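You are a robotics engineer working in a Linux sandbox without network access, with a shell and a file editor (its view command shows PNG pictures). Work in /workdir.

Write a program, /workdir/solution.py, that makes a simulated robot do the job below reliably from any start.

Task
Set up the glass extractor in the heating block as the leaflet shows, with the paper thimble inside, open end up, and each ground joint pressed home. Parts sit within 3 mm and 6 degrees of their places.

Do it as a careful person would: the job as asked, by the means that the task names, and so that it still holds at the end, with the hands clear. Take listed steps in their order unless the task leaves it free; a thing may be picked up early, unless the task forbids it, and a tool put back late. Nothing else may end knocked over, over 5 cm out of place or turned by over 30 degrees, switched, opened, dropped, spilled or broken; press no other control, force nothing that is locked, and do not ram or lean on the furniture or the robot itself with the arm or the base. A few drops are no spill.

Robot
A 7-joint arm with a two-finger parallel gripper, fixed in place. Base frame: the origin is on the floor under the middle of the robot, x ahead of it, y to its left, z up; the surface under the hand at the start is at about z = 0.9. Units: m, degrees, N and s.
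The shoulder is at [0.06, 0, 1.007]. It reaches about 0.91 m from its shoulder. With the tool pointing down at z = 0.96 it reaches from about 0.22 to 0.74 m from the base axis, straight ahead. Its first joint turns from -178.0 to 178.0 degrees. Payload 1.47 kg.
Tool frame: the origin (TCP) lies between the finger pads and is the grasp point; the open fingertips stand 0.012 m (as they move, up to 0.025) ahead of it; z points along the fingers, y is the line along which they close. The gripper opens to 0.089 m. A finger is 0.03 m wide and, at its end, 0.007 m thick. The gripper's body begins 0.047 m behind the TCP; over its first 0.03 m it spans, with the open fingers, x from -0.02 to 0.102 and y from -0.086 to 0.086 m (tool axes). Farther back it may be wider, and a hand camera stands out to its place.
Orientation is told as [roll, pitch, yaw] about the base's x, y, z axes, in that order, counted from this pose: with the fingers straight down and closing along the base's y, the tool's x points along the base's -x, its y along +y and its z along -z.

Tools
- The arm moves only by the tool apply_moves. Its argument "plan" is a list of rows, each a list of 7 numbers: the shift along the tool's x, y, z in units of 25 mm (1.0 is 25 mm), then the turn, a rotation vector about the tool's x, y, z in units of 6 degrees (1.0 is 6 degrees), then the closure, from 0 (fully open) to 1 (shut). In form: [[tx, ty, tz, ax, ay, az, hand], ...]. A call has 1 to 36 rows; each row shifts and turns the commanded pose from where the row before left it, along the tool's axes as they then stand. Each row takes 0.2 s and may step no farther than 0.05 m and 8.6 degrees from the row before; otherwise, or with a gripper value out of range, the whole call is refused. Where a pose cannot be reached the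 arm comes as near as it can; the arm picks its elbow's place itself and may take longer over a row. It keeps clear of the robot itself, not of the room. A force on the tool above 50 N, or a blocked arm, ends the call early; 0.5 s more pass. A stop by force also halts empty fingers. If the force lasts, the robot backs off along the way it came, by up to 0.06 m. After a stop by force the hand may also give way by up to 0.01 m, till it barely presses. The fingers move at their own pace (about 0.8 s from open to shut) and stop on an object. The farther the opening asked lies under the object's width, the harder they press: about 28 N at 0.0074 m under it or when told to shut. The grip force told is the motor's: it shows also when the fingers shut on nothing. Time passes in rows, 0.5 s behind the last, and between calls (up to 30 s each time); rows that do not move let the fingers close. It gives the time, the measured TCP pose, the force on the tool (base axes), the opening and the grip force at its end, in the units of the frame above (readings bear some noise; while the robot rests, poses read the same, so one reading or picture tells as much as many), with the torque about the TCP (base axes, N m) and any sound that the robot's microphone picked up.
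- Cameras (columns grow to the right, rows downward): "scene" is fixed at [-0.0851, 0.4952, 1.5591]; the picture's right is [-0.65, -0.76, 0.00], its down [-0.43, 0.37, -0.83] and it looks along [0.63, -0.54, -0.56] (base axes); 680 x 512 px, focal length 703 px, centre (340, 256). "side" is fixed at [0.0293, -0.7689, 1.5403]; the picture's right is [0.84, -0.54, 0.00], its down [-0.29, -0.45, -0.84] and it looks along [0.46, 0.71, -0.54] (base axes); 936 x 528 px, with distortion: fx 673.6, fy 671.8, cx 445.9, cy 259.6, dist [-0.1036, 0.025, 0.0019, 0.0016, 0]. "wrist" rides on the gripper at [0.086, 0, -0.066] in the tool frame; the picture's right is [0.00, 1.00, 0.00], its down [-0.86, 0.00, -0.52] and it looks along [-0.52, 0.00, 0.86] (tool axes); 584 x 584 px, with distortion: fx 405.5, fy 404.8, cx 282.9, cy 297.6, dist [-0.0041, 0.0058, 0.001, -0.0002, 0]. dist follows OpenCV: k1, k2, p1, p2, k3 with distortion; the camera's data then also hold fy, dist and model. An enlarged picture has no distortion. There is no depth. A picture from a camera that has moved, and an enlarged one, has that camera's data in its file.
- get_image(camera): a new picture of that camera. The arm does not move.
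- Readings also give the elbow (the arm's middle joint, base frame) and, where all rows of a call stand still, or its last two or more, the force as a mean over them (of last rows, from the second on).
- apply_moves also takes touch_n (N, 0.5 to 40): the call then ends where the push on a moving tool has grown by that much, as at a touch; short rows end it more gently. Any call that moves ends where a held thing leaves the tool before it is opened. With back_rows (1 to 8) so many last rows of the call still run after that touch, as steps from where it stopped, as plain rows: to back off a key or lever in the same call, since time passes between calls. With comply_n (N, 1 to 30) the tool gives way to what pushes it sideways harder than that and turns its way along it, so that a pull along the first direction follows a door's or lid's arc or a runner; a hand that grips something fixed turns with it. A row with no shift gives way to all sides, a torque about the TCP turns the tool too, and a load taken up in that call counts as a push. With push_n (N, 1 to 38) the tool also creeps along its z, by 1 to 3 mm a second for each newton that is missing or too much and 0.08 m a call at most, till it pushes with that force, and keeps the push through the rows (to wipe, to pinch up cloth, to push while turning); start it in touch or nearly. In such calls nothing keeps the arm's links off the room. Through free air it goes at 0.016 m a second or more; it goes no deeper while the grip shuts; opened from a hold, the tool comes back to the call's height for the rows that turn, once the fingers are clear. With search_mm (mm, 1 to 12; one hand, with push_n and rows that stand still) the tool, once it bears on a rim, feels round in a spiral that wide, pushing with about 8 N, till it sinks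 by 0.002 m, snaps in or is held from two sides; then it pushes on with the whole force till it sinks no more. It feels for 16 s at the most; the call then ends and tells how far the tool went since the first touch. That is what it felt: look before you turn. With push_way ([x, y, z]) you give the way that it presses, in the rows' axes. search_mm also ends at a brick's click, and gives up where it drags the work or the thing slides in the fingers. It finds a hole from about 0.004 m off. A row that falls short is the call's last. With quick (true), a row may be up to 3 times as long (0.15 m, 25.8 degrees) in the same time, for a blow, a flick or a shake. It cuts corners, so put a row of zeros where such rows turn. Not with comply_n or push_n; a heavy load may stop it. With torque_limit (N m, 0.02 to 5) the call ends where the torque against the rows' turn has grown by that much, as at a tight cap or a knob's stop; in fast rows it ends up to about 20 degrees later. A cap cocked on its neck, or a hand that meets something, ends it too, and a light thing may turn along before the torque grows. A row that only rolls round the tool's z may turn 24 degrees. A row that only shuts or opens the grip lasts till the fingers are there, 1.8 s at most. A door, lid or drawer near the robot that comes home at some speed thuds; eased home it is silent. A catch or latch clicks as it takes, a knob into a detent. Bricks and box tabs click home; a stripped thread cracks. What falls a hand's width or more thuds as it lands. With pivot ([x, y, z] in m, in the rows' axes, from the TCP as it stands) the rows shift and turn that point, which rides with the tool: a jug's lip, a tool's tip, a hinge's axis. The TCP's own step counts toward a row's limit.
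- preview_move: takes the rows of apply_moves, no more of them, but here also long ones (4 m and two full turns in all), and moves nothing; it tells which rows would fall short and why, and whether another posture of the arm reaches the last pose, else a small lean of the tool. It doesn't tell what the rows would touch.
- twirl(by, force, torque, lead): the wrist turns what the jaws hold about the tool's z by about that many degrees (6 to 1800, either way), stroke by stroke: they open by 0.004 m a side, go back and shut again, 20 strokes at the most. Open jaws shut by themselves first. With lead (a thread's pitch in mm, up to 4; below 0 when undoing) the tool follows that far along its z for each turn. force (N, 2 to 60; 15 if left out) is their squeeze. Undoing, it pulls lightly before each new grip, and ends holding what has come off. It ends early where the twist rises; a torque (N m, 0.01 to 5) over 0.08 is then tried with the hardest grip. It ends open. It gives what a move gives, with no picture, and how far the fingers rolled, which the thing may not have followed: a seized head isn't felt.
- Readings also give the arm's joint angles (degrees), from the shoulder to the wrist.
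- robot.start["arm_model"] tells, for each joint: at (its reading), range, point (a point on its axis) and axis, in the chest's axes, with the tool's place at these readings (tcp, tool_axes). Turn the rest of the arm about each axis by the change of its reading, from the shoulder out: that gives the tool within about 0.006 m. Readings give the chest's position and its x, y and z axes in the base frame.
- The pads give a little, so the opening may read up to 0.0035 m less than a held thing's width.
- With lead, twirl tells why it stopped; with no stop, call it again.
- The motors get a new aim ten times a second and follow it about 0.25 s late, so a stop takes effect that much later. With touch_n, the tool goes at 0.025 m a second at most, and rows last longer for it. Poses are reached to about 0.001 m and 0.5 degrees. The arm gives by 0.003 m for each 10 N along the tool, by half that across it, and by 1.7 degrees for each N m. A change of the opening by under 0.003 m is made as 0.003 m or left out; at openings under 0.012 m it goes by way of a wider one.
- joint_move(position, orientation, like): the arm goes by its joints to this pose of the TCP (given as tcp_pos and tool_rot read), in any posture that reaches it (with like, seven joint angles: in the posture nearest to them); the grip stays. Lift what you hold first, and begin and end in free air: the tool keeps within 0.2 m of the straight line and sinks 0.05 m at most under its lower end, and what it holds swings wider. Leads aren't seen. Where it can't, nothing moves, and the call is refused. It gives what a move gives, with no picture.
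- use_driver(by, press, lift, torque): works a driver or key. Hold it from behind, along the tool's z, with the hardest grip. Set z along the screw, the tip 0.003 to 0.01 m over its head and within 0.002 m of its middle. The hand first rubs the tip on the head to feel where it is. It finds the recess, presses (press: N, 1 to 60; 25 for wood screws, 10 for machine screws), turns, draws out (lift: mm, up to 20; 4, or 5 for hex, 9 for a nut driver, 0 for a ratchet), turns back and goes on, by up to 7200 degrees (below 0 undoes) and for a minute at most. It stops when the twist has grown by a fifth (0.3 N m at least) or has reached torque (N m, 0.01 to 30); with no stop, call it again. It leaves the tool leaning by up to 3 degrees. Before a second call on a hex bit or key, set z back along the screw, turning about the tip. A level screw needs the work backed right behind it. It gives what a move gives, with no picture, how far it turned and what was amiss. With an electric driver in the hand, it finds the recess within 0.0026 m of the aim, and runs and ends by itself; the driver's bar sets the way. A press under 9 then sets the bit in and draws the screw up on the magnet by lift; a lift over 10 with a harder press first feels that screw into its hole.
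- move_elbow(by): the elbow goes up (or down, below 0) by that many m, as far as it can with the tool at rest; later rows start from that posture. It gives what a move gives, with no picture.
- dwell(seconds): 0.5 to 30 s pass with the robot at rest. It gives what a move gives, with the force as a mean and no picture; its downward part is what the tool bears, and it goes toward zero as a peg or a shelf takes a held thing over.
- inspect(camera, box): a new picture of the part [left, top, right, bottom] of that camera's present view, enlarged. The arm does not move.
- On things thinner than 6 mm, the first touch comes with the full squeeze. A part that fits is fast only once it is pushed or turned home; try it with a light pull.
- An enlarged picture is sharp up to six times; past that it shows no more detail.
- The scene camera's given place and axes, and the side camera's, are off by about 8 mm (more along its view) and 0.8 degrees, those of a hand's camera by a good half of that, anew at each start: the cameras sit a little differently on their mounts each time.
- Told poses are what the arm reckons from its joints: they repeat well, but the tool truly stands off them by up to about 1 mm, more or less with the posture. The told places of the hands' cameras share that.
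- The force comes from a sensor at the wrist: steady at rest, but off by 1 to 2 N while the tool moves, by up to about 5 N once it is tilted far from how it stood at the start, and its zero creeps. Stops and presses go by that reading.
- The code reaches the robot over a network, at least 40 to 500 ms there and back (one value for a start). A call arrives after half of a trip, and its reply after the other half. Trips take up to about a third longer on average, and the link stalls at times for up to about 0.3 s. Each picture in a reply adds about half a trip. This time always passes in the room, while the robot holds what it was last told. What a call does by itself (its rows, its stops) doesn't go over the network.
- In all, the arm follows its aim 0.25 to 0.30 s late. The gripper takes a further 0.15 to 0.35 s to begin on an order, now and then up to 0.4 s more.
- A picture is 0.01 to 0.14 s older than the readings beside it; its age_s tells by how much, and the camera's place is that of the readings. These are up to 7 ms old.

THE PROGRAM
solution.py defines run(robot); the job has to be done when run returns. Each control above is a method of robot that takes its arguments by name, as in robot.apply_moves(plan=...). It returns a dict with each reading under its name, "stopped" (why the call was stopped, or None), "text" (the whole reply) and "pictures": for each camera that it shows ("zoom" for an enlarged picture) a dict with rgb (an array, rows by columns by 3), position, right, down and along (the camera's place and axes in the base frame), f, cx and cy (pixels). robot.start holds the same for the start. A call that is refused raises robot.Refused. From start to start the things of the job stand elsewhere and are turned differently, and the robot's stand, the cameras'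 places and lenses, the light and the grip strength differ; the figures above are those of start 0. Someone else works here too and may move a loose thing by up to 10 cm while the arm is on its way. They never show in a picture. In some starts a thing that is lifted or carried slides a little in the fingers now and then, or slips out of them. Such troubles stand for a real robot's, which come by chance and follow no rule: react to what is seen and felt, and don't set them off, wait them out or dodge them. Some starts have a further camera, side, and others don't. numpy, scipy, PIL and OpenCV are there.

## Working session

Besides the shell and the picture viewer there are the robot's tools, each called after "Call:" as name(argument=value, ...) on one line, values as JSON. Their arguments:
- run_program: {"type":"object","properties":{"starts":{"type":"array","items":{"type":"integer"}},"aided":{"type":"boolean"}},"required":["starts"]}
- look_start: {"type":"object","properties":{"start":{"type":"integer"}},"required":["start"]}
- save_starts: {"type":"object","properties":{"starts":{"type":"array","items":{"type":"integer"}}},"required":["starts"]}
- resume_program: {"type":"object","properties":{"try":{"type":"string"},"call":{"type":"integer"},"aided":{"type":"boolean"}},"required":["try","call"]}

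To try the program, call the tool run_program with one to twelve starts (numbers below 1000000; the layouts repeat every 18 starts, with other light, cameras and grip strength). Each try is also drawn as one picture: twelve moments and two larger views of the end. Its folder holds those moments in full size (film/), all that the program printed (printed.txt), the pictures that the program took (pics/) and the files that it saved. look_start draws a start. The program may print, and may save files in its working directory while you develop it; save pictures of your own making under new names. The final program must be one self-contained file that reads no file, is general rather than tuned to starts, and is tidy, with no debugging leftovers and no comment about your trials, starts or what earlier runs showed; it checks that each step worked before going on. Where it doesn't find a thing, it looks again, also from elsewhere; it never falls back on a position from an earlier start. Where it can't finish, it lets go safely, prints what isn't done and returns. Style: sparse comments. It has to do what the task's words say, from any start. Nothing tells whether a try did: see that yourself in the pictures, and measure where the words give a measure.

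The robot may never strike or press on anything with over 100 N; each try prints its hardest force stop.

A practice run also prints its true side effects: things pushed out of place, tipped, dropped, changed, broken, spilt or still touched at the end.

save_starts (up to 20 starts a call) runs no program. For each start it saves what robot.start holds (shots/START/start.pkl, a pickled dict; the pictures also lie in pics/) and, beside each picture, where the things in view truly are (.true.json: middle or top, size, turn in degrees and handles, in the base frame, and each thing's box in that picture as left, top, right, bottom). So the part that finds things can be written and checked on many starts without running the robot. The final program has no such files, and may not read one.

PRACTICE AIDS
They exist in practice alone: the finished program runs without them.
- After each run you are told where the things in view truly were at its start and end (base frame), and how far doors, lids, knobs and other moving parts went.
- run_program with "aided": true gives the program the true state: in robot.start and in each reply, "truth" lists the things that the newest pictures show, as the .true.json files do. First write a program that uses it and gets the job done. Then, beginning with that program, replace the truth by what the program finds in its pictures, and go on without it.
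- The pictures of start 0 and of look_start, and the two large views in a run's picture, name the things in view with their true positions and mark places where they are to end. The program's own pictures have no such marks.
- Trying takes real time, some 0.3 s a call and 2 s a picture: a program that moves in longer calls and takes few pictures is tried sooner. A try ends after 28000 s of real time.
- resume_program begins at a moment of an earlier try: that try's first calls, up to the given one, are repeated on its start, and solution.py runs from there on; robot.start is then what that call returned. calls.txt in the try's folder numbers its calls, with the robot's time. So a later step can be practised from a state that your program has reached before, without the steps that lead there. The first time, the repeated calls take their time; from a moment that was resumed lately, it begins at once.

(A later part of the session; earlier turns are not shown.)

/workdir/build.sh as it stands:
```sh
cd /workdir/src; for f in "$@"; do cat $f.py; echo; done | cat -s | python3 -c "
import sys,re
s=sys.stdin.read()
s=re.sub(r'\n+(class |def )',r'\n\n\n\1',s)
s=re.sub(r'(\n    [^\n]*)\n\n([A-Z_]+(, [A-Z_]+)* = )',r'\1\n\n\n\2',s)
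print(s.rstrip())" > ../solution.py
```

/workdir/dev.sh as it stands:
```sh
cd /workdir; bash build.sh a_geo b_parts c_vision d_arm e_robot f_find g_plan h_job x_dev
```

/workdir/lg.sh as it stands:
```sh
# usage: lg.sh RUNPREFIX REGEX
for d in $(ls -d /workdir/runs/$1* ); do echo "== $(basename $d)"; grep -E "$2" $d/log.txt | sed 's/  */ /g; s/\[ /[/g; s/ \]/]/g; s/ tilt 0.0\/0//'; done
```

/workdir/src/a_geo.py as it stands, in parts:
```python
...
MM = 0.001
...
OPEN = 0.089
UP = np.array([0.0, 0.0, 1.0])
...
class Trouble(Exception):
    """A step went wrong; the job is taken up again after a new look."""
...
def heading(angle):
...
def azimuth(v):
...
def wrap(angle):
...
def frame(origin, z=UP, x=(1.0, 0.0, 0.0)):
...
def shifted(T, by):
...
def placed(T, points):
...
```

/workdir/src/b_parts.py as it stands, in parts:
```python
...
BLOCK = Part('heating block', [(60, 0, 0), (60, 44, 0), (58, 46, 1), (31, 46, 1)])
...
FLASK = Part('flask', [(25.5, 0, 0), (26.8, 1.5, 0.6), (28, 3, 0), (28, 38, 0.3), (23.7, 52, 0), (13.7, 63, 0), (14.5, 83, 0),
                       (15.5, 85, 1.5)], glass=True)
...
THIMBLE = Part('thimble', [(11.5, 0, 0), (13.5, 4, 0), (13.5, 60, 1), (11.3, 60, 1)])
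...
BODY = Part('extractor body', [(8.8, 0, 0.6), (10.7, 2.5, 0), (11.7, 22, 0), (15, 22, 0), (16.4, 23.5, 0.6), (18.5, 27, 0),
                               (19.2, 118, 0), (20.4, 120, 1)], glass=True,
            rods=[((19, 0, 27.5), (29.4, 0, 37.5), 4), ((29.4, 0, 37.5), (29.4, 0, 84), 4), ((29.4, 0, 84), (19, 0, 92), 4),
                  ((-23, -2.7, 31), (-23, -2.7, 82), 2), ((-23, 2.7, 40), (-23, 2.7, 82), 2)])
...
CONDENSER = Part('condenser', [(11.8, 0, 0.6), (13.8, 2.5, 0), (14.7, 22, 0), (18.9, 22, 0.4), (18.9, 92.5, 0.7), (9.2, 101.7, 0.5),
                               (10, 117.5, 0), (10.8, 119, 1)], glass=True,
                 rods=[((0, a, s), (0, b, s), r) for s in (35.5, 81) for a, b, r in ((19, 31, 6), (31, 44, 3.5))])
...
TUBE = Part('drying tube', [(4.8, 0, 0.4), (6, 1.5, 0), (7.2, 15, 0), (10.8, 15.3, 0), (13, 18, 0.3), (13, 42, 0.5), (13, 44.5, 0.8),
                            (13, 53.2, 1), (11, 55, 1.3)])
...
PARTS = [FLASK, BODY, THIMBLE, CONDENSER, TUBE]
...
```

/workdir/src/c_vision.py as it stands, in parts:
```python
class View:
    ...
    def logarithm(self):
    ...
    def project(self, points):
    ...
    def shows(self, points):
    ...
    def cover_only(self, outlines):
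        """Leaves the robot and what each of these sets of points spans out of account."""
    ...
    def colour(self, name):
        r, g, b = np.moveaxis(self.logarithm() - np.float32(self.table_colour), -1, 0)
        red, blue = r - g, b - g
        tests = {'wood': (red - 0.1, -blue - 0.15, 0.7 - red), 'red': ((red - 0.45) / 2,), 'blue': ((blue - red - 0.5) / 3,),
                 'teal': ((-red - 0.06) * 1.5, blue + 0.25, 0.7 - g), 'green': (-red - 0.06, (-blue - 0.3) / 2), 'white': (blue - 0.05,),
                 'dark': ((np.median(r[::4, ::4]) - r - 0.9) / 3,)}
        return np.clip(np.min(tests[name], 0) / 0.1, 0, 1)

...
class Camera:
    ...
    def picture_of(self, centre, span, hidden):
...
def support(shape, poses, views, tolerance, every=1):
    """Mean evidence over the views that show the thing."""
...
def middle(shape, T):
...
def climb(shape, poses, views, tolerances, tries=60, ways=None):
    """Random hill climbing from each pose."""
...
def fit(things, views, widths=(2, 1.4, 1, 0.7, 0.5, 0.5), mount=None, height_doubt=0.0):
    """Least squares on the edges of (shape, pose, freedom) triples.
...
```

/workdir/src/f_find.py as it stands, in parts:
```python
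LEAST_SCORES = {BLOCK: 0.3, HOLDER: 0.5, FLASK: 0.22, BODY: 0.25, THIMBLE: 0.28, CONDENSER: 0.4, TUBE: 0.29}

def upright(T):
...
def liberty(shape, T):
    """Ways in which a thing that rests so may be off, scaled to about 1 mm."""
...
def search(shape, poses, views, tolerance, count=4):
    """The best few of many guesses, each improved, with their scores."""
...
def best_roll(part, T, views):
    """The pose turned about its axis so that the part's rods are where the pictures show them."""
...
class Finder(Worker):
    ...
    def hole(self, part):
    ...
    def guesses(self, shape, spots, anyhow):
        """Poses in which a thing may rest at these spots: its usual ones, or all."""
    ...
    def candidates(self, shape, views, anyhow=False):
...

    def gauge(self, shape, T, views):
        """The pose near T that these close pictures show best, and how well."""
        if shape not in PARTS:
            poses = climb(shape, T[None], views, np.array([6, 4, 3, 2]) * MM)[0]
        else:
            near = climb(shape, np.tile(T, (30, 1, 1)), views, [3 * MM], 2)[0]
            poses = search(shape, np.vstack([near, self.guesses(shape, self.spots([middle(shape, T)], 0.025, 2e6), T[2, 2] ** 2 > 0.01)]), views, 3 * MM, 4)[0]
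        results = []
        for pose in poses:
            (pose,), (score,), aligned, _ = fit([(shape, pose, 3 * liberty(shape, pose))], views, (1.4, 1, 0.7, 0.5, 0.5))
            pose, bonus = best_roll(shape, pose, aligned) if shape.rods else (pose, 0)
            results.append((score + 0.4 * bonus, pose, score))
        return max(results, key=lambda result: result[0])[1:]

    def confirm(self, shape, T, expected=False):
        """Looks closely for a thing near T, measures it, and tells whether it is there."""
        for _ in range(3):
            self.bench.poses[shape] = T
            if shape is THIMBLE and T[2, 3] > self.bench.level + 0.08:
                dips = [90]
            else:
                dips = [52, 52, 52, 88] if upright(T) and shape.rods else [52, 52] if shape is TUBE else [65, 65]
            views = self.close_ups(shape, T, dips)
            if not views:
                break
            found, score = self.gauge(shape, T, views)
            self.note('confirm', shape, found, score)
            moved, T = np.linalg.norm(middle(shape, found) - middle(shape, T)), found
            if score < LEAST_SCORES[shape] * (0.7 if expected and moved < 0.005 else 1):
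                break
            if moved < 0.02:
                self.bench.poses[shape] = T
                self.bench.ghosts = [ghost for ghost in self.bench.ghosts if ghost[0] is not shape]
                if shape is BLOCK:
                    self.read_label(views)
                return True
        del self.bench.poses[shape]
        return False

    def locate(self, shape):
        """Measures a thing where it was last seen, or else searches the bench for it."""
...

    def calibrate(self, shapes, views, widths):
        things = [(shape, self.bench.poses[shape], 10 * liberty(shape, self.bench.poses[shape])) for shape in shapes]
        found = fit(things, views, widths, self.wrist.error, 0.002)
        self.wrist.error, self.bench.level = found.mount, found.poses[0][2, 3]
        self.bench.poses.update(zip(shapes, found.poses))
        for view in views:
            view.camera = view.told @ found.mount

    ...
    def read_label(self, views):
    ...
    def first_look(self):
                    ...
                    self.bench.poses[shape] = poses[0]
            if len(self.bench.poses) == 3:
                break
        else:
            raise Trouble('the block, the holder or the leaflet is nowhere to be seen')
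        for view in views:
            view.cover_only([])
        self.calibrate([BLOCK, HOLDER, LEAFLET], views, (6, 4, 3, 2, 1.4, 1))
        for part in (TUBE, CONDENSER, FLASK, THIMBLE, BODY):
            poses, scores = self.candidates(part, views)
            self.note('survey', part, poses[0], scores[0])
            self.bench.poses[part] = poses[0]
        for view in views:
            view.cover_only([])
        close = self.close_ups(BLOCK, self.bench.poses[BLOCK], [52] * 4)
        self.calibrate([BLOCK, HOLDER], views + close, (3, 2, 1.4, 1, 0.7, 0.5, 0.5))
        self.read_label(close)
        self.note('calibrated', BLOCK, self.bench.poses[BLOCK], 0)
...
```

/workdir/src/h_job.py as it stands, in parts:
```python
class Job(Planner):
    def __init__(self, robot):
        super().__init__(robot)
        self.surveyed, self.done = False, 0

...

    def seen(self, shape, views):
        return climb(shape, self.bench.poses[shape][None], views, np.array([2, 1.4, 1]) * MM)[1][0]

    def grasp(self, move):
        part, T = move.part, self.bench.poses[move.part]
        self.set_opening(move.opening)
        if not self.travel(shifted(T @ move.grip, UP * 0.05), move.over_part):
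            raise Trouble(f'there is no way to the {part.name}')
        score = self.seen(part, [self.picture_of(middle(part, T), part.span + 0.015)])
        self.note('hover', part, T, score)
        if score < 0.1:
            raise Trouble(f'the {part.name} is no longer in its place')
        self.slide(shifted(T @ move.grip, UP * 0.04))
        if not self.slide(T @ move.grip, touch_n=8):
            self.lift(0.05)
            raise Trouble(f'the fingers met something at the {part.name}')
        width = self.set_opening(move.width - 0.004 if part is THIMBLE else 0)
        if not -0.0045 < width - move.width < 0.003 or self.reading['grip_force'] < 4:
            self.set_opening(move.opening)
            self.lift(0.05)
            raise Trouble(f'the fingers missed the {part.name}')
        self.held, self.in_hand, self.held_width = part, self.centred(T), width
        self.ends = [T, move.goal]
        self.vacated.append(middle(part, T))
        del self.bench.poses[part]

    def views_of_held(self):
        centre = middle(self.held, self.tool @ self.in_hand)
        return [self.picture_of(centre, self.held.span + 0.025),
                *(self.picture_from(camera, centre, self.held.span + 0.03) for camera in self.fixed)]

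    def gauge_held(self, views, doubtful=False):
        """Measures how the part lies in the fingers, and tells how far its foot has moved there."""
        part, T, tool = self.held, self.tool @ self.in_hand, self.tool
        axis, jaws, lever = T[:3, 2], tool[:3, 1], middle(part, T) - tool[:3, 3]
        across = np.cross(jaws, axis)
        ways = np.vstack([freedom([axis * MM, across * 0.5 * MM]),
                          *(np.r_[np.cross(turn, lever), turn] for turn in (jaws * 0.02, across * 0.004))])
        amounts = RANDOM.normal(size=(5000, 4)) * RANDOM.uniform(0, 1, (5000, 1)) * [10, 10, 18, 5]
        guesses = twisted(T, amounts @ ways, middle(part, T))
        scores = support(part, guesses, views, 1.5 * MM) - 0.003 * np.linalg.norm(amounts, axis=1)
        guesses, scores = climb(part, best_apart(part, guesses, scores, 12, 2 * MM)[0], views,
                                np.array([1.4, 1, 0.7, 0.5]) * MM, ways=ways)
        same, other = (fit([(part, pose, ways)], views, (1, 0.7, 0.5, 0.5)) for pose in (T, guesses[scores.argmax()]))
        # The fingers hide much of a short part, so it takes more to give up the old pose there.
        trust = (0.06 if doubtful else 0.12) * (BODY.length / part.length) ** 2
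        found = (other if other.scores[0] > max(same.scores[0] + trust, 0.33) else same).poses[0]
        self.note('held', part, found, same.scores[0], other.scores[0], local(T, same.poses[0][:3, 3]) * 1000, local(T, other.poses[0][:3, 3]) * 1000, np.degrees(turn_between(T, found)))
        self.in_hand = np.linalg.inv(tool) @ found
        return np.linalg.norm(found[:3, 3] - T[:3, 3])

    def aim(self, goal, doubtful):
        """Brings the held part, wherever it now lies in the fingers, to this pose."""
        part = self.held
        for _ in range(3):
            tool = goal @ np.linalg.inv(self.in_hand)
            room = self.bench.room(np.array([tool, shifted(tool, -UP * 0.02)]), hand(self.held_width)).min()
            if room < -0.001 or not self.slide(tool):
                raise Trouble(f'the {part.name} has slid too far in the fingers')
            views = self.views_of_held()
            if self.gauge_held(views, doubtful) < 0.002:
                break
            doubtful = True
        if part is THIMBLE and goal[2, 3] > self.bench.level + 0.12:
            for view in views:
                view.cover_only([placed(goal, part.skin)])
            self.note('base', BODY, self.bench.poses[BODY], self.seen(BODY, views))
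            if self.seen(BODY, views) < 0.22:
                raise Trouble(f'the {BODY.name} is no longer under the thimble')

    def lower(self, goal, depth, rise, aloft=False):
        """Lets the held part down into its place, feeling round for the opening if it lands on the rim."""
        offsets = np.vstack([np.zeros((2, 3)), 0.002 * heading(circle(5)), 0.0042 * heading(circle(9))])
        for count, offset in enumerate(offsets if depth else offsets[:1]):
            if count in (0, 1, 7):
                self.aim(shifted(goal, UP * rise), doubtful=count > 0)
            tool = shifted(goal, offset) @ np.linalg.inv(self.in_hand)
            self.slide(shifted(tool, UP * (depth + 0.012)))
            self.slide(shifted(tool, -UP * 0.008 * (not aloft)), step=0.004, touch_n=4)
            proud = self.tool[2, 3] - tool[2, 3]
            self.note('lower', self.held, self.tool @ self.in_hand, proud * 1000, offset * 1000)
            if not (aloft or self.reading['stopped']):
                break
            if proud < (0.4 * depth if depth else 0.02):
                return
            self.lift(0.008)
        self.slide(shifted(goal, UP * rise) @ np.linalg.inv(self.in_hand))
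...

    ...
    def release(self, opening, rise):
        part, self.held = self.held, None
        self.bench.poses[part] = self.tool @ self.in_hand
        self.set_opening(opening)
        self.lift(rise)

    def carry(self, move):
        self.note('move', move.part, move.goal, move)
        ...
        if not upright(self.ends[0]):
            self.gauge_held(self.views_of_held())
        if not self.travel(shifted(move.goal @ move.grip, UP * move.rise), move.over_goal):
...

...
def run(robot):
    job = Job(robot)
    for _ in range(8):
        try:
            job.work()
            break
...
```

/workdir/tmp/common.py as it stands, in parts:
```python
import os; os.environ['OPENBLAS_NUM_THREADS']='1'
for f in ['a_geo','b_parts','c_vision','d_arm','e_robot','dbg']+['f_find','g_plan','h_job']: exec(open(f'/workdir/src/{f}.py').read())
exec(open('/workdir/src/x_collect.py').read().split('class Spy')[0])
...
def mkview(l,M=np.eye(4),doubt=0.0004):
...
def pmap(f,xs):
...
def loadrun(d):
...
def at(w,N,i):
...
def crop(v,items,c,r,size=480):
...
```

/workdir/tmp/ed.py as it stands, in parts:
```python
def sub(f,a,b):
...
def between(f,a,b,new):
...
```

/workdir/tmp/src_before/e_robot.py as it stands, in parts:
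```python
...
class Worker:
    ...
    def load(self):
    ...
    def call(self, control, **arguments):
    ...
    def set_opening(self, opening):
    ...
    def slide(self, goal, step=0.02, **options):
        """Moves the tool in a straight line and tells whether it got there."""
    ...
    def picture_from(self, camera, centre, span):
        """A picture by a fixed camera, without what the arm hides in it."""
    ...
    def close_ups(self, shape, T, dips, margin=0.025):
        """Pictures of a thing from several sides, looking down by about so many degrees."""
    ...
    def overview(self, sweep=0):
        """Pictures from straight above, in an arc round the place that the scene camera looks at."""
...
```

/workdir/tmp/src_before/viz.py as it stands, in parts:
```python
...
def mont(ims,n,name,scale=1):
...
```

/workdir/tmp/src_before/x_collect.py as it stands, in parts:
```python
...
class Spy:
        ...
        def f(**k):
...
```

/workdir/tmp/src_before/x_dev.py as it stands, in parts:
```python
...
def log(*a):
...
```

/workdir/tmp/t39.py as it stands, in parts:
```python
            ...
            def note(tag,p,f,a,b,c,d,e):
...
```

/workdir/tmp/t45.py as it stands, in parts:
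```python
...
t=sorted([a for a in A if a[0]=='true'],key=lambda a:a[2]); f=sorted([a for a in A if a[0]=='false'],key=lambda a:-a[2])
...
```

View /workdir/tmp/a.png

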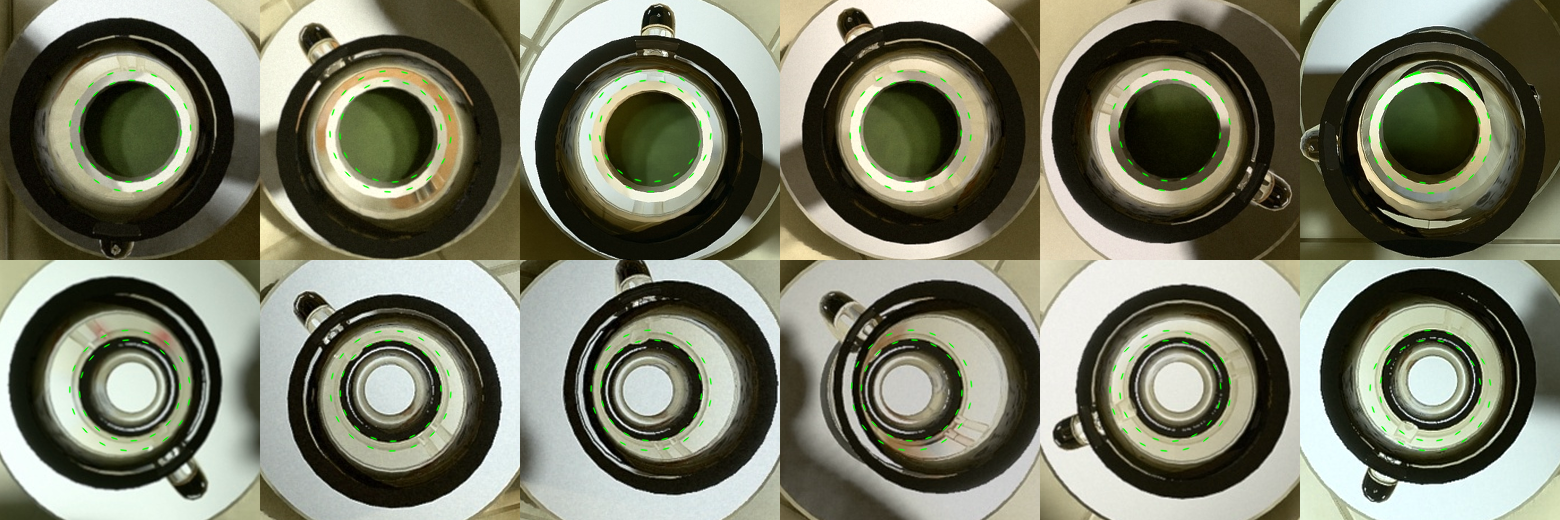

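```bash
cd /workdir && cat tmp/ed.py && cat > tmp/e1.py <<'E'
exec(open('/workdir/tmp/ed.py').read())
sub('c_vision',"'green': (-red - 0.06, (-blue - 0.3) / 2)","'green': (-red - 0.07, (-blue - 0.1) / 2)")
sub('f_find',"THIMBLE: 0.28,","THIMBLE: 0.33,")
sub('f_find',"LEAST_SCORES = {","Sighting = namedtuple('Sighting', 'sureness pose views')\nSURE_SCORES = {")
between('f_find',"    def gauge(self, shape, T, views):","    def calibrate(self",'''    def gauge(self, shape, T, views):
        """The pose near T that these close pictures show best, and how well."""
        if shape not in PARTS:
            poses = climb(shape, T[None], views, np.array([6, 4, 3, 2]) * MM)[0]
        else:
            near = climb(shape, np.tile(T, (30, 1, 1)), views, [3 * MM], 2)[0]
            spots = self.spots([middle(shape, T)], 0.025, 5e6 if shape.rods and not upright(T) else 2e6)
            poses = search(shape, np.vstack([near, self.guesses(shape, spots, T[2, 2] ** 2 > 0.01)]), views, 3 * MM)[0]
        results = []
        for pose in poses:
            (pose,), (score,), aligned, _ = fit([(shape, pose, 3 * liberty(shape, pose))], views, (1.4, 1, 0.7, 0.5, 0.5))
            pose, rods = best_roll(shape, pose, aligned) if shape.rods else (pose, 0)
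            # Straight lines pass for the walls of a lying body, but not for its side tubes.
            results.append((score + 0.4 * rods, pose, min(score, 0.7 * rods) if shape is BODY and not upright(pose) else score))
        return max(results, key=lambda result: result[0])[1:]

    def examine(self, shape, T):
        """Looks closely for a thing near T; a sureness of 1 leaves no doubt that it is there."""
        for _ in range(3):
            if shape is THIMBLE and T[2, 3] > self.bench.level + 0.08:
                dips = [90]
            else:
                dips = [52, 52, 52, 88] if upright(T) and shape.rods else [52, 52] if shape is TUBE else [65, 65]
            self.bench.poses[shape] = T
            views = self.close_ups(shape, T, dips)
            del self.bench.poses[shape]
            if not views:
                break
            found, score = self.gauge(shape, T, views)
            self.note('confirm', shape, found, score)
            moved, T = np.linalg.norm(middle(shape, found) - middle(shape, T)), found
            if moved < 0.02:
                return Sighting(score / SURE_SCORES[shape], T, views)
            if score < 0.6 * SURE_SCORES[shape]:
                break
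        return Sighting(0.0, T, [])

    def hunt(self, shape, views):
        for anyhow in (False, True):
            poses, scores = self.candidates(shape, views, anyhow)
            self.note('candidate', shape, poses[0], scores[0])
            yield from poses[scores > 0.1]

    def leads(self, shape):
        """Where a thing may be: first where it was last seen or put, then all over the bench."""
        yield from [T for other, T in self.bench.ghosts if other is shape]
        for sweep in range(3):
            yield from self.hunt(shape, self.overview(sweep))

    def locate(self, shape):
        self.set_opening(OPEN)
        if shape in self.bench.poses:
            self.bench.ghosts.insert(0, (shape, self.bench.poses.pop(shape)))
        best = Sighting(0.0, None, [])
        for T in self.leads(shape):
            best = max(best, self.examine(shape, T), key=lambda sighting: sighting.sureness)
            if best.sureness >= 1:
                break
        if best.sureness < 0.8:
            raise Trouble(f'the {shape.name} is nowhere to be seen')
        self.bench.poses[shape] = best.pose
        self.bench.ghosts = [ghost for ghost in self.bench.ghosts if ghost[0] is not shape]
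        if shape is BLOCK:
            self.read_label(best.views)

''')
sub('f_find',"""        for part in (TUBE, CONDENSER, FLASK, THIMBLE, BODY):
""","""        self.bench.poses[TUBE] = self.hole(TUBE)
        for part in (CONDENSER, FLASK, THIMBLE, BODY):
""")
sub('e_robot',"""            part, self.held = self.held, None
            self.bench.ghosts +=""","""            part, self.held = self.held, None
            self.call('dwell', seconds=1.5)
            if self.reading['grip_width'] > 0.008 and self.reading['grip_force'] > 4:
                self.held, self.held_width = part, self.reading['grip_width']
                raise Trouble(f'the {part.name} slid in the fingers')
            self.bench.ghosts +=""")
between('h_job',"    def seen(self, shape, views):","    def grasp(self",'''    def views_of(self, part, T):
        centre = middle(part, T)
        return [self.picture_of(centre, part.span + 0.025),
                *(self.picture_from(camera, centre, part.span + 0.03) for camera in self.fixed)]

    def expect(self, part, views):
        """Makes sure that a part is still there, unless a closer look has already cleared such a doubt."""
        T = self.bench.poses[part]
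        score = climb(part, T[None], views, np.array([2, 1.4, 1]) * MM)[1][0]
        self.note('hover', part, T, score)
        if score < 0.12 and not any(np.linalg.norm(T[:3, 3] - place) < 0.005 for place in self.doubted):
            self.doubted.append(T[:3, 3])
            raise Trouble(f'the {part.name} is no longer in its place')

''')
between('h_job',"        score = self.seen(part, [self","        self.slide(shifted(T @ move.grip, UP * 0.04))","        self.expect(part, [self.picture_of(middle(part, T), part.span + 0.015)])\n")
between('h_job',"    def views_of_held(self):","    def gauge_held(","")
sub('h_job',"def gauge_held(self, views, doubtful=False):","def gauge_held(self, doubtful=False):")
sub('h_job',"""        axis, jaws, lever =""","""        views = self.views_of(part, T)
        axis, jaws, lever =""")
sub('h_job',"""            views = self.views_of_held()
            if self.gauge_held(views, doubtful) < 0.002:""","""            if self.gauge_held(doubtful) < 0.002:""")
between('h_job',"            for view in views:\n                view.cover_only([placed(goal","    def lower(self","""            views = self.views_of(BODY, self.bench.poses[BODY])
            for view in views:
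                view.cover_only([placed(goal, part.skin)])
            self.expect(BODY, views)

""")
sub('h_job',"self.gauge_held(self.views_of_held())","self.gauge_held()")
sub('h_job',"self.surveyed, self.done = False, 0","self.surveyed, self.done, self.doubted = False, 0, []")
sub('h_job',"for _ in range(8):\n        try:","for _ in range(12):\n        try:")
E
python3 tmp/e1.py && bash dev.sh && cat > tmp/t46.py <<'E'
exec(open('tmp/common.py').read())
import glob
def one(run):
    w,L,N=loadrun(os.path.dirname(run)); out=[]
    for i,x in enumerate(N):
        if x[0]!='confirm' or x[1]!='drying tube': continue
        s,T,n,M=at(w,N,i); t=L[n-1][3].get('drying tube'); real=t and np.linalg.norm(middle(s,T)-t['centre'])<0.01
        for l in L[n-2:n]:
            v=mkview(l,M); lg=v.logarithm()-v.table_colour; p=placed(T,TUBE.spots[0][1]); p=p[v.shows(p)]
            if not len(p): continue
            u=np.round(v.project(p)).astype(int); c=cv2.blur(lg,(5,5))[u[:,1],u[:,0]]; k=(c[:,2]-c[:,0]).argmax()
            out.append((bool(real),c[k,2]-c[k,0],c[k,2]))
    return out
A=np.array(sum(pmap(one,sorted(glob.glob('/workdir/runs/02[1234]*/log.pkl'))),[]))
for r in (1,0):
    B=A[(A[:,0]==r)&((A[:,1]>0.5)|(r==1))]; print(r,len(B),np.percentile(B[:,1],[0,10,50,90,100]),np.percentile(B[:,2],[0,10,50,90,100]))
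E
python3 tmp/t46.py
```

```text
def sub(f,a,b):
    s=open('/workdir/src/'+f).read(); assert s.count(a)==1,(f,a,s.count(a)); open('/workdir/src/'+f,'w').write(s.replace(a,b))
def between(f,a,b,new):
    s=open('/workdir/src/'+f).read(); i=s.index(a); j=s.index(b,i) if b else len(s); open('/workdir/src/'+f,'w').write(s[:i]+new+s[j:])Traceback (most recent call last):
  File "/workdir/tmp/e1.py", line 2, in <module>
    sub('c_vision',"'green': (-red - 0.06, (-blue - 0.3) / 2)","'green': (-red - 0.07, (-blue - 0.1) / 2)")
    ~~~^^^^^^^^^^^^^^^^^^^^^^^^^^^^^^^^^^^^^^^^^^^^^^^^^^^^^^^^^^^^^^^^^^^^^^^^^^^^^^^^^^^^^^^^^^^^^^^^^^^^
  File "<string>", line 2, in sub
FileNotFoundError: [Errno 2] No such file or directory: '/workdir/src/c_vision'
python3.13: can't open file '/workdir/tmp/t46.py': [Errno 2] No such file or directory
```

```bash
cd /workdir && cat > tmp/ed.py <<'E'
def _p(f): return '/workdir/src/'+f+('' if f.endswith('.py') else '.py')
def sub(f,a,b):
    s=open(_p(f)).read(); assert s.count(a)==1,(f,a,s.count(a)); open(_p(f),'w').write(s.replace(a,b))
def between(f,a,b,new):
    s=open(_p(f)).read(); i=s.index(a); j=s.index(b,i) if b else len(s); open(_p(f),'w').write(s[:i]+new+s[j:])
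E
python3 tmp/e1.py && bash dev.sh; cat > tmp/t46.py <<'E'
exec(open('tmp/common.py').read())
import glob
def one(run):
    w,L,N=loadrun(os.path.dirname(run)); out=[]
    for i,x in enumerate(N):
        if x[0]!='confirm' or x[1]!='drying tube': continue
        s,T,n,M=at(w,N,i); t=L[n-1][3].get('drying tube'); real=t and np.linalg.norm(middle(s,T)-t['centre'])<0.01
        for l in L[n-2:n]:
            v=mkview(l,M); lg=v.logarithm()-v.table_colour; p=placed(T,TUBE.spots[0][1]); p=p[v.shows(p)]
            if not len(p): continue
            u=np.round(v.project(p)).astype(int); c=cv2.blur(lg,(5,5))[u[:,1],u[:,0]]; k=(c[:,2]-c[:,0]).argmax()
            out.append((bool(real),c[k,2]-c[k,0],c[k,2]))
    return out
A=np.array(sum(pmap(one,sorted(glob.glob('/workdir/runs/02[1234]*/log.pkl'))),[]))
for r in (1,0):
    B=A[(A[:,0]==r)&((A[:,1]>0.5)|(r==1))]; print(r,len(B),np.percentile(B[:,1],[0,10,50,90,100]),np.percentile(B[:,2],[0,10,50,90,100]))
E
python3 tmp/t46.py; python3 tmp/t45.py | awk '{print $1,$3}' | tr '\n' ' '
```

```text
1 146 [0.08 0.3  0.58 1.12 1.74] [-1.41 -0.64  0.06  0.74  0.99]
0 17 [0.65 0.84 1.01 1.46 1.55] [-2.97 -2.85 -2.04 -1.36 -0.9 ]
('true', 0.46 ('true', 0.47 ('true', 0.5 ('true', 0.5 ('true', 0.5 ('true', 0.51 ('true', 0.51 ('true', 0.52 ('true', 0.52 ('true', 0.52 ('true', 0.52 ('true', 0.53 ('true', 0.53 ('true', 0.53 ('true', 0.54 ('true', 0.54 ('true', 0.54 ('true', 0.54 ('true', 0.55 ('true', 0.55 ('true', 0.56 ('false', 0.27 ('false', 0.25 ('false', 0.25 ('false', 0.24 ('false', 0.24 ('false', 0.22 ('false', 0.2 ('false', 0.14 
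```

```bash
cd /workdir && python3 - <<'E'
exec(open('/workdir/tmp/ed.py').read())
sub('c_vision',"'blue': ((blue - red - 0.5) / 3,),","'blue': ((blue - red - 0.5) / 3, (b + 1.3) / 3),")
E
bash dev.sh; rm -rf runs/00* runs/01*; rm -rf runs/02[0-3]*/pics; python3 - <<'E'
exec(open('/workdir/tmp/common.py').read())
print('ok')
E
```

```text
ok
```

Call:
run_program(starts=[19,20,21,22,23,24,25,27], aided=true)

```text
start 19: the program ran to its end; ended at 484 s after 311 calls; force stops 0; side effects: none; picture: runs/025_start19/film.png
truly, at the start (base frame, m): heating block middle [0.476, -0.062, 0.923], turned 96.0 degrees; extraction flask middle [0.554, 0.327, 0.942], turned -40.0 degrees; paper thimble middle [0.54, 0.184, 0.93], turned 21.0 degrees; extractor body middle [0.628, 0.093, 0.918], turned -32.0 degrees; coil condenser middle [0.522, 0.051, 0.915], turned -48.0 degrees; drying tube middle [0.616, -0.258, 0.948], turned -85.0 degrees; glassware holder middle [0.609, -0.179, 0.918], turned -85.0 degrees
truly, at the end (base frame, m): heating block middle [0.476, -0.062, 0.923], turned 96.0 degrees; extraction flask middle [0.476, -0.063, 0.956], turned -86.0 degrees; paper thimble middle [0.477, -0.063, 1.041], turned -2.0 degrees; extractor body middle [0.476, -0.059, 1.037], turned 95.0 degrees; coil condenser middle [0.464, -0.064, 1.135], turned 96.0 degrees; drying tube middle [0.476, -0.063, 1.207], turned -70.0 degrees
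truly, parts that move: jet pump knob turns from 0 (shut) to 180 (open) degrees: 0 at the start, 0 to 0 on the way, 0 at the end
The extractor is set up.

start 20: the program ran to its end; ended at 668 s after 387 calls; force stops 0; side effects: none; picture: runs/025_start20/film.png
truly, at the start (base frame, m): heating block middle [0.469, -0.04, 0.923], turned -84.0 degrees; extraction flask middle [0.552, 0.178, 0.942], turned 158.0 degrees; paper thimble middle [0.609, 0.048, 0.93], turned 4.0 degrees; extractor body middle [0.681, -0.066, 0.918], turned 8.0 degrees; coil condenser middle [0.69, -0.261, 0.915], turned -14.0 degrees; drying tube middle [0.595, -0.239, 0.948], turned -90.0 degrees; glassware holder middle [0.595, -0.159, 0.918], turned -90.0 degrees
truly, at the end (base frame, m): heating block middle [0.469, -0.04, 0.923], turned -84.0 degrees; extraction flask middle [0.468, -0.04, 0.956], turned 127.0 degrees; paper thimble middle [0.469, -0.04, 1.041], turned -12.0 degrees; extractor body middle [0.468, -0.043, 1.037], turned -85.0 degrees; coil condenser middle [0.48, -0.038, 1.135], turned -84.0 degrees; drying tube middle [0.468, -0.04, 1.207], turned -77.0 degrees
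truly, parts that move: jet pump knob turns from 0 (shut) to 180 (open) degrees: 0 at the start, 0 to 0 on the way, 0 at the end
Setback: the condenser slipped out of the fingers.
The extractor is set up.

start 21: the program ran to its end; ended at 665 s after 388 calls; force stops 0; side effects: none; picture: runs/025_start21/film.png
truly, at the start (base frame, m): heating block middle [0.372, -0.404, 0.923], turned -107.0 degrees; extraction flask middle [0.46, -0.251, 0.942], turned 115.0 degrees; paper thimble middle [0.563, -0.326, 0.93], turned 175.0 degrees; extractor body middle [0.114, -0.769, 0.918], turned -58.0 degrees; coil condenser middle [-0.015, -0.675, 0.915], turned -74.0 degrees; drying tube middle [0.072, -0.691, 0.948], turned -155.0 degrees
truly, at the end (base frame, m): heating block middle [0.372, -0.404, 0.923], turned -107.0 degrees; extraction flask middle [0.372, -0.404, 0.956], turned 99.0 degrees; paper thimble middle [0.374, -0.403, 1.041], turned 171.0 degrees; extractor body middle [0.371, -0.407, 1.037], turned -106.0 degrees; coil condenser middle [0.384, -0.408, 1.135], turned -108.0 degrees; drying tube middle [0.372, -0.404, 1.207], turned -124.0 degrees
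truly, parts that move: jet pump knob turns from 0 (shut) to 180 (open) degrees: 0 at the start, 0 to 0 on the way, 0 at the end
The extractor is set up.

start 22: the program ran to its end; ended at 499 s after 318 calls; force stops 0; side effects: none; picture: runs/025_start22/film.png
truly, at the start (base frame, m): heating block middle [0.412, -0.156, 0.923], turned -95.0 degrees; extraction flask middle [0.541, 0.031, 0.942], turned -99.0 degrees; paper thimble middle [0.597, 0.161, 0.93], turned -41.0 degrees; extractor body middle [0.526, 0.147, 0.918], turned 179.0 degrees; coil condenser middle [0.638, -0.112, 0.915], turned -3.0 degrees; drying tube middle [0.538, -0.292, 0.948], turned -93.0 degrees; glassware holder middle [0.543, -0.212, 0.918], turned -93.0 degrees
truly, at the end (base frame, m): heating block middle [0.412, -0.156, 0.923], turned -95.0 degrees; extraction flask middle [0.412, -0.155, 0.956], turned -128.0 degrees; paper thimble middle [0.413, -0.156, 1.041], turned -82.0 degrees; extractor body middle [0.412, -0.159, 1.037], turned -95.0 degrees; coil condenser middle [0.424, -0.157, 1.135], turned -96.0 degrees; drying tube middle [0.412, -0.155, 1.207], turned -79.0 degrees
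The extractor is set up.

start 23: the program ran to its end; ended at 529 s after 316 calls; force stops 0; side effects: none; picture: runs/025_start23/film.png
truly, at the start (base frame, m): heating block middle [0.411, -0.041, 0.923], turned 151.0 degrees; extraction flask middle [0.548, -0.099, 0.942], turned -138.0 degrees; paper thimble middle [0.457, 0.121, 0.93], turned 85.0 degrees; extractor body middle [0.38, -0.384, 0.918], turned 156.0 degrees; coil condenser middle [0.364, -0.235, 0.915], turned 118.0 degrees; drying tube middle [0.527, -0.408, 0.948], turned -100.0 degrees
truly, at the end (base frame, m): heating block middle [0.411, -0.041, 0.923], turned 151.0 degrees; extraction flask middle [0.41, -0.04, 0.956], turned -138.0 degrees; paper thimble middle [0.41, -0.04, 1.041], turned 49.0 degrees; extractor body middle [0.407, -0.038, 1.037], turned 151.0 degrees; coil condenser middle [0.404, -0.051, 1.135], turned 150.0 degrees; drying tube middle [0.41, -0.04, 1.207], turned -77.0 degrees
truly, parts that move: jet pump knob turns from 0 (shut) to 180 (open) degrees: 0 at the start, 0 to 0 on the way, 0 at the end
The extractor is set up.

start 24: the program ran to its end; ended at 749 s after 383 calls; force stops 0; side effects: none; picture: runs/025_start24/film.png
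truly, at the start (base frame, m): heating block middle [0.497, 0.103, 0.923], turned 101.0 degrees; extraction flask middle [0.429, 0.26, 0.942], turned -133.0 degrees; paper thimble middle [0.369, 0.138, 0.93], turned 6.0 degrees; extractor body middle [0.397, -0.286, 0.918], turned 133.0 degrees; coil condenser middle [0.307, -0.262, 0.923], turned -5.0 degrees; drying tube middle [0.371, -0.211, 0.948], turned -82.0 degrees; glassware holder middle [0.36, -0.131, 0.918], turned -82.0 degrees
truly, at the end (base frame, m): heating block middle [0.497, 0.103, 0.923], turned 101.0 degrees; extraction flask middle [0.497, 0.102, 0.956], turned -150.0 degrees; paper thimble middle [0.497, 0.102, 1.041], turned -15.0 degrees; extractor body middle [0.496, 0.106, 1.037], turned 101.0 degrees; coil condenser middle [0.485, 0.1, 1.135], turned 101.0 degrees; drying tube middle [0.497, 0.102, 1.207], turned -37.0 degrees
truly, parts that move: jet pump knob turns from 0 (shut) to 180 (open) degrees: 0 at the start, 0 to 0 on the way, 0 at the end
The extractor is set up.

start 25: the program ran to its end; ended at 510 s after 327 calls; force stops 0; side effects: none; picture: runs/025_start25/film.png
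truly, at the start (base frame, m): heating block middle [0.503, 0.036, 0.923], turned 116.0 degrees; extraction flask middle [0.536, 0.162, 0.942], turned -3.0 degrees; paper thimble middle [0.606, 0.219, 0.93], turned 70.0 degrees; extractor body middle [0.46, -0.125, 0.918], turned 150.0 degrees; coil condenser middle [0.454, -0.206, 0.929], turned -86.0 degrees; drying tube middle [0.576, -0.292, 0.948], turned -93.0 degrees
truly, at the end (base frame, m): heating block middle [0.503, 0.036, 0.923], turned 116.0 degrees; extraction flask middle [0.502, 0.037, 0.956], turned -18.0 degrees; paper thimble middle [0.503, 0.039, 1.041], turned 50.0 degrees; extractor body middle [0.5, 0.04, 1.037], turned 115.0 degrees; coil condenser middle [0.491, 0.031, 1.135], turned 116.0 degrees; drying tube middle [0.502, 0.037, 1.207], turned -62.0 degrees
The extractor is set up.

start 27: the program ran to its end; ended at 575 s after 365 calls; force stops 0; side effects: none; picture: runs/025_start27/film.png
truly, at the start (base frame, m): heating block middle [0.586, 0.079, 0.923], turned -107.0 degrees; extraction flask middle [0.457, 0.034, 0.942], turned -4.0 degrees; paper thimble middle [0.61, 0.362, 0.93], turned -116.0 degrees; extractor body middle [0.707, -0.287, 0.918], turned -65.0 degrees; coil condenser middle [0.473, 0.123, 0.915], turned -89.0 degrees; drying tube middle [0.63, -0.217, 0.948], turned -89.0 degrees
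truly, at the end (base frame, m): heating block middle [0.586, 0.079, 0.923], turned -107.0 degrees; extraction flask middle [0.585, 0.079, 0.956], turned 0.0 degrees; paper thimble middle [0.586, 0.081, 1.041], turned -143.0 degrees; extractor body middle [0.585, 0.076, 1.037], turned -101.0 degrees; coil condenser middle [0.598, 0.076, 1.135], turned -105.0 degrees; drying tube middle [0.585, 0.079, 1.207], turned -59.0 degrees
The extractor is set up.
```

```bash
cd /workdir && python3 sm.py 025 900; ls runs/025_start27; bash lg.sh 025_start27 'body|#' | sed -n 3,60p | cut -c1-170
```

```text
== 025_start19 22 mv body a60v s121 w41 c2.5 | 41 mv cond a75^ s64 w38 c3.5 | peak MB 286 cpu 107
== 025_start20 22 mv body a75^ s117 w41 c3.0 | 41 mv cond a60^ s68 w38 c3.4 |  #206 jm like off 3 [8. 40. -41. 44. -5. 92. -102.] [6.9, 38.9, -38.7, 44.5, -7.2, 91.7, -101.6] the held thing left the tool; the commanded pose is now the measured one heard: thud stopped: the held thing left the tool; | 44 trouble block the condenser slipped out of the fingers | 48 confirm condenser e[-68.9 -103.3 -10.1] dyaw -56.7 tilt 91.6/90 -0.09 | 49 cand 1 0.79 | 51 mv cond a60v s68 w38 c3.8 | 68 held tube e[-0.3 1.4 3.3] tilt 0.4/0 0.23 0.49 [0.4 0.3 -0.4] [-0.3 0.3 -4.3] [0.3 -0.4 -0.] | 69 lower tube 4.89 | peak MB 294 cpu 129
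== 025_start21 6 survey body e[-176.7 120.1 -2.8] dyaw 111.0 tilt 86.9/89 0.40 | 9 confirm body e[-131.2 101.5 -0.2] dyaw -17.3 tilt 92.0/89 0.04 | 10 cand 174 0.39 | 11 confirm body e[-132. 100.6 -3.] dyaw -18.9 tilt 94.4/89 0.16 | 12 confirm body e[-134.3 107.3 -2.5] dyaw 165.8 tilt 87.7/89 0.04 | 26 mv body a135^ s-7 w23 c11.5 tight | 32 mv body a75v s117 w41 c2.7 | 51 mv cond a75^ s64 w38 c3.9 | peak MB 303 cpu 129
== 025_start22 22 mv body a60^ s121 w41 c2.6 | 42 mv cond a90^ s118 w22 c5.9 | peak MB 283 cpu 109
== 025_start23 22 mv body a75^ s117 w41 c2.4 | 41 mv cond a60^ s68 w38 c3.1 | 44 held condenser e[0.6 -3.3 -0.4] dyaw 12.0 tilt 0.2/0 0.63 0.57 [0. -0.1 0.3] [-2.9 4.6 4.1] [-0.1 -0. -0.] | peak MB 285 cpu 105
== 025_start24 15 confirm flask e[-76.5 61.6 -14.6] tilt 87.8/0 0.03 | 16 cand 0 0.42 | 24 mv body a150^ s-8 w23 c9.2 tight | 28 lower body -3.11 | 30 mv body a75v s117 w41 c2.6 | 49 mv cond a90^ s118 w22 c6.2 | peak MB 277 cpu 118
== 025_start25 13 align block e[-1. -0. -0.8] dyaw 0.0 scene 0.00 1.00 0.64 [1.2 -12.3 -10.2] [-0.2 0.2 0.5] | 22 mv body a90^ s112 w41 c2.6 | 41 mv cond a75^ s64 w38 c5.2 | peak MB 296 cpu 106
== 025_start27 22 mv body a75^ s117 w41 c2.9 | 32 confirm body e[-0.2 -0.2 0.6] dyaw -5.3 0.61 | 44 mv cond a60^ s68 w38 c3.9 | 48 lower condenser 22.19 | 50 lower condenser 22.60 | 51 lower condenser 20.30 | peak MB 286 cpu 113
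calls.txt
film
film.png
log.pkl
log.txt
pics
printed.txt
solution.py
9 t75 p24 confirm body e[0.7 0.4 -0.1] dyaw 0.7 tilt 89.0/89 0.48
 #78 z 0.9912 F [0.1, 0.4, 0.4] M [-0.03, 0.04, 0.0] w 0.0304 28.00
21 t170 p46 confirm body e[1.8 0.2 -0.4] dyaw 1.6 tilt 90.0/89 0.34
22 t170 p46 move body a75^ s117 w41 c2.9 to [0.628 -0.052 0.915]
23 t180 p47 hover body e[1.8 0.2 -0.4] dyaw 1.6 tilt 90.0/89 0.62
 #107 z 0.9323 F [0.5, 0.6, 0.1] M [-0.11, 0.1, -0.02] w 0.0408 28.10
24 t188 p50 held body e[2.4 0. -0.] dyaw -0.6 tilt 89.9/89 0.46 0.53 [-0.4 0.4 -0.6] [-1.8 1. 1.] [-0. 0.1 -0.]
25 t196 p53 held body e[1.8 0.5 0.1] dyaw -3.0 tilt 1.3/2 0.47 0.47 [0.7 -1.6 0.2] [1. -2.5 -0.3] [-0.8 -0.4 -0.]
26 t202 p53 lower body -0.80 [0. 0. 0.]
27 t221 p57 confirm body e[1.5 1. 0.6] dyaw -1.1 0.60
28 t221 p57 move body a0v s120 w41 c1.4 to [0.586 0.079 0.978]
29 t231 p58 hover body e[1.5 1. 0.6] dyaw -1.1 0.52
 #143 z 1.0357 F [-0.2, -0.2, 0.5] M [0.01, -0.02, -0.01] w 0.0393 28.00
30 t244 p61 held body e[1.2 0.1 1.2] dyaw -0.7 tilt 0.5/0 0.56 0.64 [0.6 0.6 0.3] [0. -0.7 -0.6] [0.3 -0.3 0.]
31 t250 p61 lower body 2.00 [0. 0. 0.]
 #154 push_n=22 z 1.0988 F [-3.3, -0.1, 19.4] M [-0.15, 0.27, -0.03] w 0.0393 27.70 heard: snap
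32 t271 p65 confirm body e[-0.2 -0.2 0.6] dyaw -5.3 0.61
33 t271 p65 move body a0v s120 w41 c1.1 to [0.585 0.08 0.978]
34 t281 p66 hover body e[-0.2 -0.2 0.6] dyaw -5.3 0.63
 #175 z 1.0984 F [0.0, 0.0, 1.0] M [0.01, -0.01, 0.0] w 0.0399 27.90
35 t309 p70 confirm body e[0.1 -0. 0.6] dyaw -1.5 0.61
 #204 z 0.9743 F [-0.4, 0.9, 3.1] M [0.01, -0.03, 0.01] w 0.0252 18.20
40 t340 p79 hover body e[0.1 -0. 0.6] dyaw -1.5 0.50
 #234 z 0.9412 F [-0.2, -1.4, 0.9] M [0.23, -0.08, -0.1] w 0.0376 27.60
 #283 z 1.0456 F [-0.1, 0.3, 0.7] M [-0.02, 0.03, -0.01] w 0.0216 28.10
 #313 z 1.2069 F [0.2, 1.4, 0.6] M [-0.17, 0.06, -0.05] w 0.0216 28.10
 #315 push_n=22 z 1.2051 F [0.8, 1.6, 17.9] M [-0.16, -0.07, -0.08] w 0.0216 27.90 heard: snap
 #343 z 0.9783 F [-0.1, 1.2, 0.9] M [-0.14, 0.01, -0.04] w 0.0260 27.70
 #355 push_n=22 z 1.2361 F [0.5, 1.4, 19.1] M [-0.2, 0.03, -0.05] w 0.0260 28.00 heard: snap
```

```bash
cd /workdir && cat > tmp/t47.py <<'E'
# end errors from the last truth in the logs
import pickle,glob,sys,numpy as np
for f in [f for f in sorted(glob.glob('/workdir/runs/*/log.pkl')) if f.split('/')[3][:3]>=sys.argv[1]]:
    try: st,L,N=pickle.load(open(f,'rb'))
    except Exception: continue
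    t=L[-1][3]; g=lambda n:np.array(t[n]['centre']); yaw=lambda n:t[n]['yaw']; wr=lambda a:(a+180)%360-180
    if g('drying tube')[2]<1.2: continue
    b=np.radians(yaw('extractor body')); ax=g('extractor body')[:2]-0.004*np.array([np.cos(b),np.sin(b)])
    d=lambda a,b:1000*np.linalg.norm(a[:2]-b[:2])
    print(f.split('/')[3].ljust(12),'flask %.1f thimble %.1f (to block %.1f) tilt %.0f z %.4f | yaw body %.1f cond %.1f rel %.1f | tube %.1f z %.4f'%(d(g('extraction flask'),g('heating block')),d(g('paper thimble'),ax),d(g('paper thimble'),g('heating block')),t['paper thimble']['tilt'],g('paper thimble')[2],wr(yaw('extractor body')-yaw('heating block')),wr(yaw('coil condenser')-yaw('heating block')),wr(yaw('coil condenser')-yaw('extractor body')),d(g('drying tube'),g('heating block')),g('drying tube')[2]))
E
python3 tmp/t47.py 021
```

```text
021_start0   flask 1.0 thimble 1.4 (to block 2.0) tilt 0 z 1.0420 | yaw body 0.0 cond -5.0 rel -5.0 | tube 1.0 z 1.2090
021_start1   flask 0.0 thimble 1.1 (to block 1.0) tilt 0 z 1.0410 | yaw body 0.0 cond 0.0 rel 0.0 | tube 0.0 z 1.2070
021_start3   flask 1.0 thimble 1.8 (to block 2.0) tilt 0 z 1.0420 | yaw body -3.0 cond 0.0 rel 3.0 | tube 1.0 z 1.2080
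021_start4   flask 1.0 thimble 2.0 (to block 1.0) tilt 0 z 1.0410 | yaw body 1.0 cond 0.0 rel -1.0 | tube 1.0 z 1.2070
021_start5   flask 0.0 thimble 0.5 (to block 0.0) tilt 0 z 1.0410 | yaw body 0.0 cond 1.0 rel 1.0 | tube 0.0 z 1.2070
022_start10  flask 1.0 thimble 1.9 (to block 2.2) tilt 0 z 1.0410 | yaw body 0.0 cond 0.0 rel 0.0 | tube 1.0 z 1.2070
022_start2   flask 1.4 thimble 1.1 (to block 1.4) tilt 0 z 1.0410 | yaw body 1.0 cond 0.0 rel -1.0 | tube 1.4 z 1.2070
022_start3   flask 1.4 thimble 1.2 (to block 2.0) tilt 1 z 1.0410 | yaw body 0.0 cond 0.0 rel 0.0 | tube 1.4 z 1.2070
022_start7   flask 1.4 thimble 0.6 (to block 1.4) tilt 0 z 1.0410 | yaw body 1.0 cond 1.0 rel 0.0 | tube 1.4 z 1.2070
022_start8   flask 0.0 thimble 1.0 (to block 1.0) tilt 0 z 1.0410 | yaw body -1.0 cond 3.0 rel 4.0 | tube 0.0 z 1.2070
022_start9   flask 0.0 thimble 0.9 (to block 1.0) tilt 0 z 1.0410 | yaw body 3.0 cond -3.0 rel -6.0 | tube 0.0 z 1.2070
023_start13  flask 0.0 thimble 1.2 (to block 1.0) tilt 1 z 1.0410 | yaw body 0.0 cond 0.0 rel 0.0 | tube 0.0 z 1.2070
023_start14  flask 1.4 thimble 0.4 (to block 1.4) tilt 0 z 1.0410 | yaw body -1.0 cond 0.0 rel 1.0 | tube 1.4 z 1.2070
023_start17  flask 1.0 thimble 0.4 (to block 1.4) tilt 0 z 1.0410 | yaw body 0.0 cond -1.0 rel -1.0 | tube 1.0 z 1.2070
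024_start11  flask 1.0 thimble 1.2 (to block 3.0) tilt 0 z 1.0410 | yaw body 0.0 cond 0.0 rel 0.0 | tube 1.0 z 1.2070
024_start12  flask 1.0 thimble 1.9 (to block 1.4) tilt 0 z 1.0410 | yaw body 1.0 cond 0.0 rel -1.0 | tube 1.0 z 1.2070
024_start15  flask 0.0 thimble 0.4 (to block 1.0) tilt 0 z 1.0410 | yaw body -1.0 cond -1.0 rel 0.0 | tube 0.0 z 1.2070
024_start16  flask 0.0 thimble 2.1 (to block 3.0) tilt 0 z 1.0410 | yaw body 0.0 cond 0.0 rel 0.0 | tube 0.0 z 1.2070
024_start18  flask 0.0 thimble 1.0 (to block 0.0) tilt 0 z 1.0410 | yaw body 0.0 cond 2.0 rel 2.0 | tube 0.0 z 1.2070
024_start6   flask 0.0 thimble 1.3 (to block 1.0) tilt 0 z 1.0410 | yaw body 0.0 cond 1.0 rel 1.0 | tube 0.0 z 1.2070
025_start19  flask 1.0 thimble 0.7 (to block 1.4) tilt 0 z 1.0410 | yaw body -1.0 cond 0.0 rel 1.0 | tube 1.0 z 1.2070
025_start20  flask 1.0 thimble 1.7 (to block 0.0) tilt 0 z 1.0410 | yaw body -1.0 cond 0.0 rel 1.0 | tube 1.0 z 1.2070
025_start21  flask 0.0 thimble 1.9 (to block 2.2) tilt 0 z 1.0410 | yaw body 1.0 cond -1.0 rel -2.0 | tube 0.0 z 1.2070
025_start22  flask 1.0 thimble 1.2 (to block 1.0) tilt 0 z 1.0410 | yaw body 0.0 cond -1.0 rel -1.0 | tube 1.0 z 1.2070
025_start23  flask 1.4 thimble 0.5 (to block 1.4) tilt 0 z 1.0410 | yaw body 0.0 cond -1.0 rel -1.0 | tube 1.4 z 1.2070
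025_start24  flask 1.0 thimble 0.2 (to block 1.0) tilt 0 z 1.0410 | yaw body 0.0 cond 0.0 rel 0.0 | tube 1.0 z 1.2070
025_start25  flask 1.4 thimble 2.9 (to block 3.0) tilt 0 z 1.0410 | yaw body -1.0 cond 0.0 rel 1.0 | tube 1.4 z 1.2070
025_start27  flask 1.0 thimble 1.1 (to block 2.0) tilt 0 z 1.0410 | yaw body 6.0 cond 2.0 rel -4.0 | tube 1.0 z 1.2070
```

```bash
cd /workdir && cat > tmp/t48.py <<'E'
exec(open('tmp/common.py').read())
w,L,N=loadrun(sys.argv[1]); s,T,n,M=at(w,N,int(sys.argv[2])); t=L[n-1][3]['extractor body']
V=[mkview(l,M) for l in L[n-4:n]]; f=fit([(s,T,3*liberty(s,T))],V,(0.7,0.5)); T=f.poses[0]
TT=frame(T[:3,3],UP,heading(np.radians(t['yaw'])))
P=TT@frame(0.0,UP,heading(np.radians(np.arange(-10,11,1.0))))
for v in f.views: print((support(s.arms,P,[v],0.5*MM)*100).round().astype(int), np.degrees(wrap(azimuth(v.camera[:3,3]-T[:3,3])-np.radians(t['yaw']))).round())
print((support(s.arms,P,f.views,0.5*MM)*100).round().astype(int))
mont([crop(v,[(s,TT)],middle(s,T),0.05,520) for v in f.views[:3]]+[crop(v,[],middle(s,T),0.05,520) for v in f.views[:3]],3,'tmp/a.png',1)
E
python3 tmp/t48.py 025_start27 32
```

```text
[ -5   1  10  16  17  16  13  12  13  18  21  19  11   2  -6 -11 -14 -15 -13 -10  -8] 17.0
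[15 19 24 29 33 33 28 23 17 11  6  3  2  1  1  6  7  9 10  7  3] -164.0
[15 22 27 29 34 37 39 43 46 46 50 49 47 48 49 48 46 46 46 47 45] -74.0
[-3 -3 -3 -3 -3 -3 -3 -3 -3 -3 -3 -3 -3 -3 -3 -3 -3 -3 -3 -3 -3] 139.0
[ 6 11 17 20 23 24 22 22 21 21 21 20 17 14 12 12 10 11 12 12 11]
```

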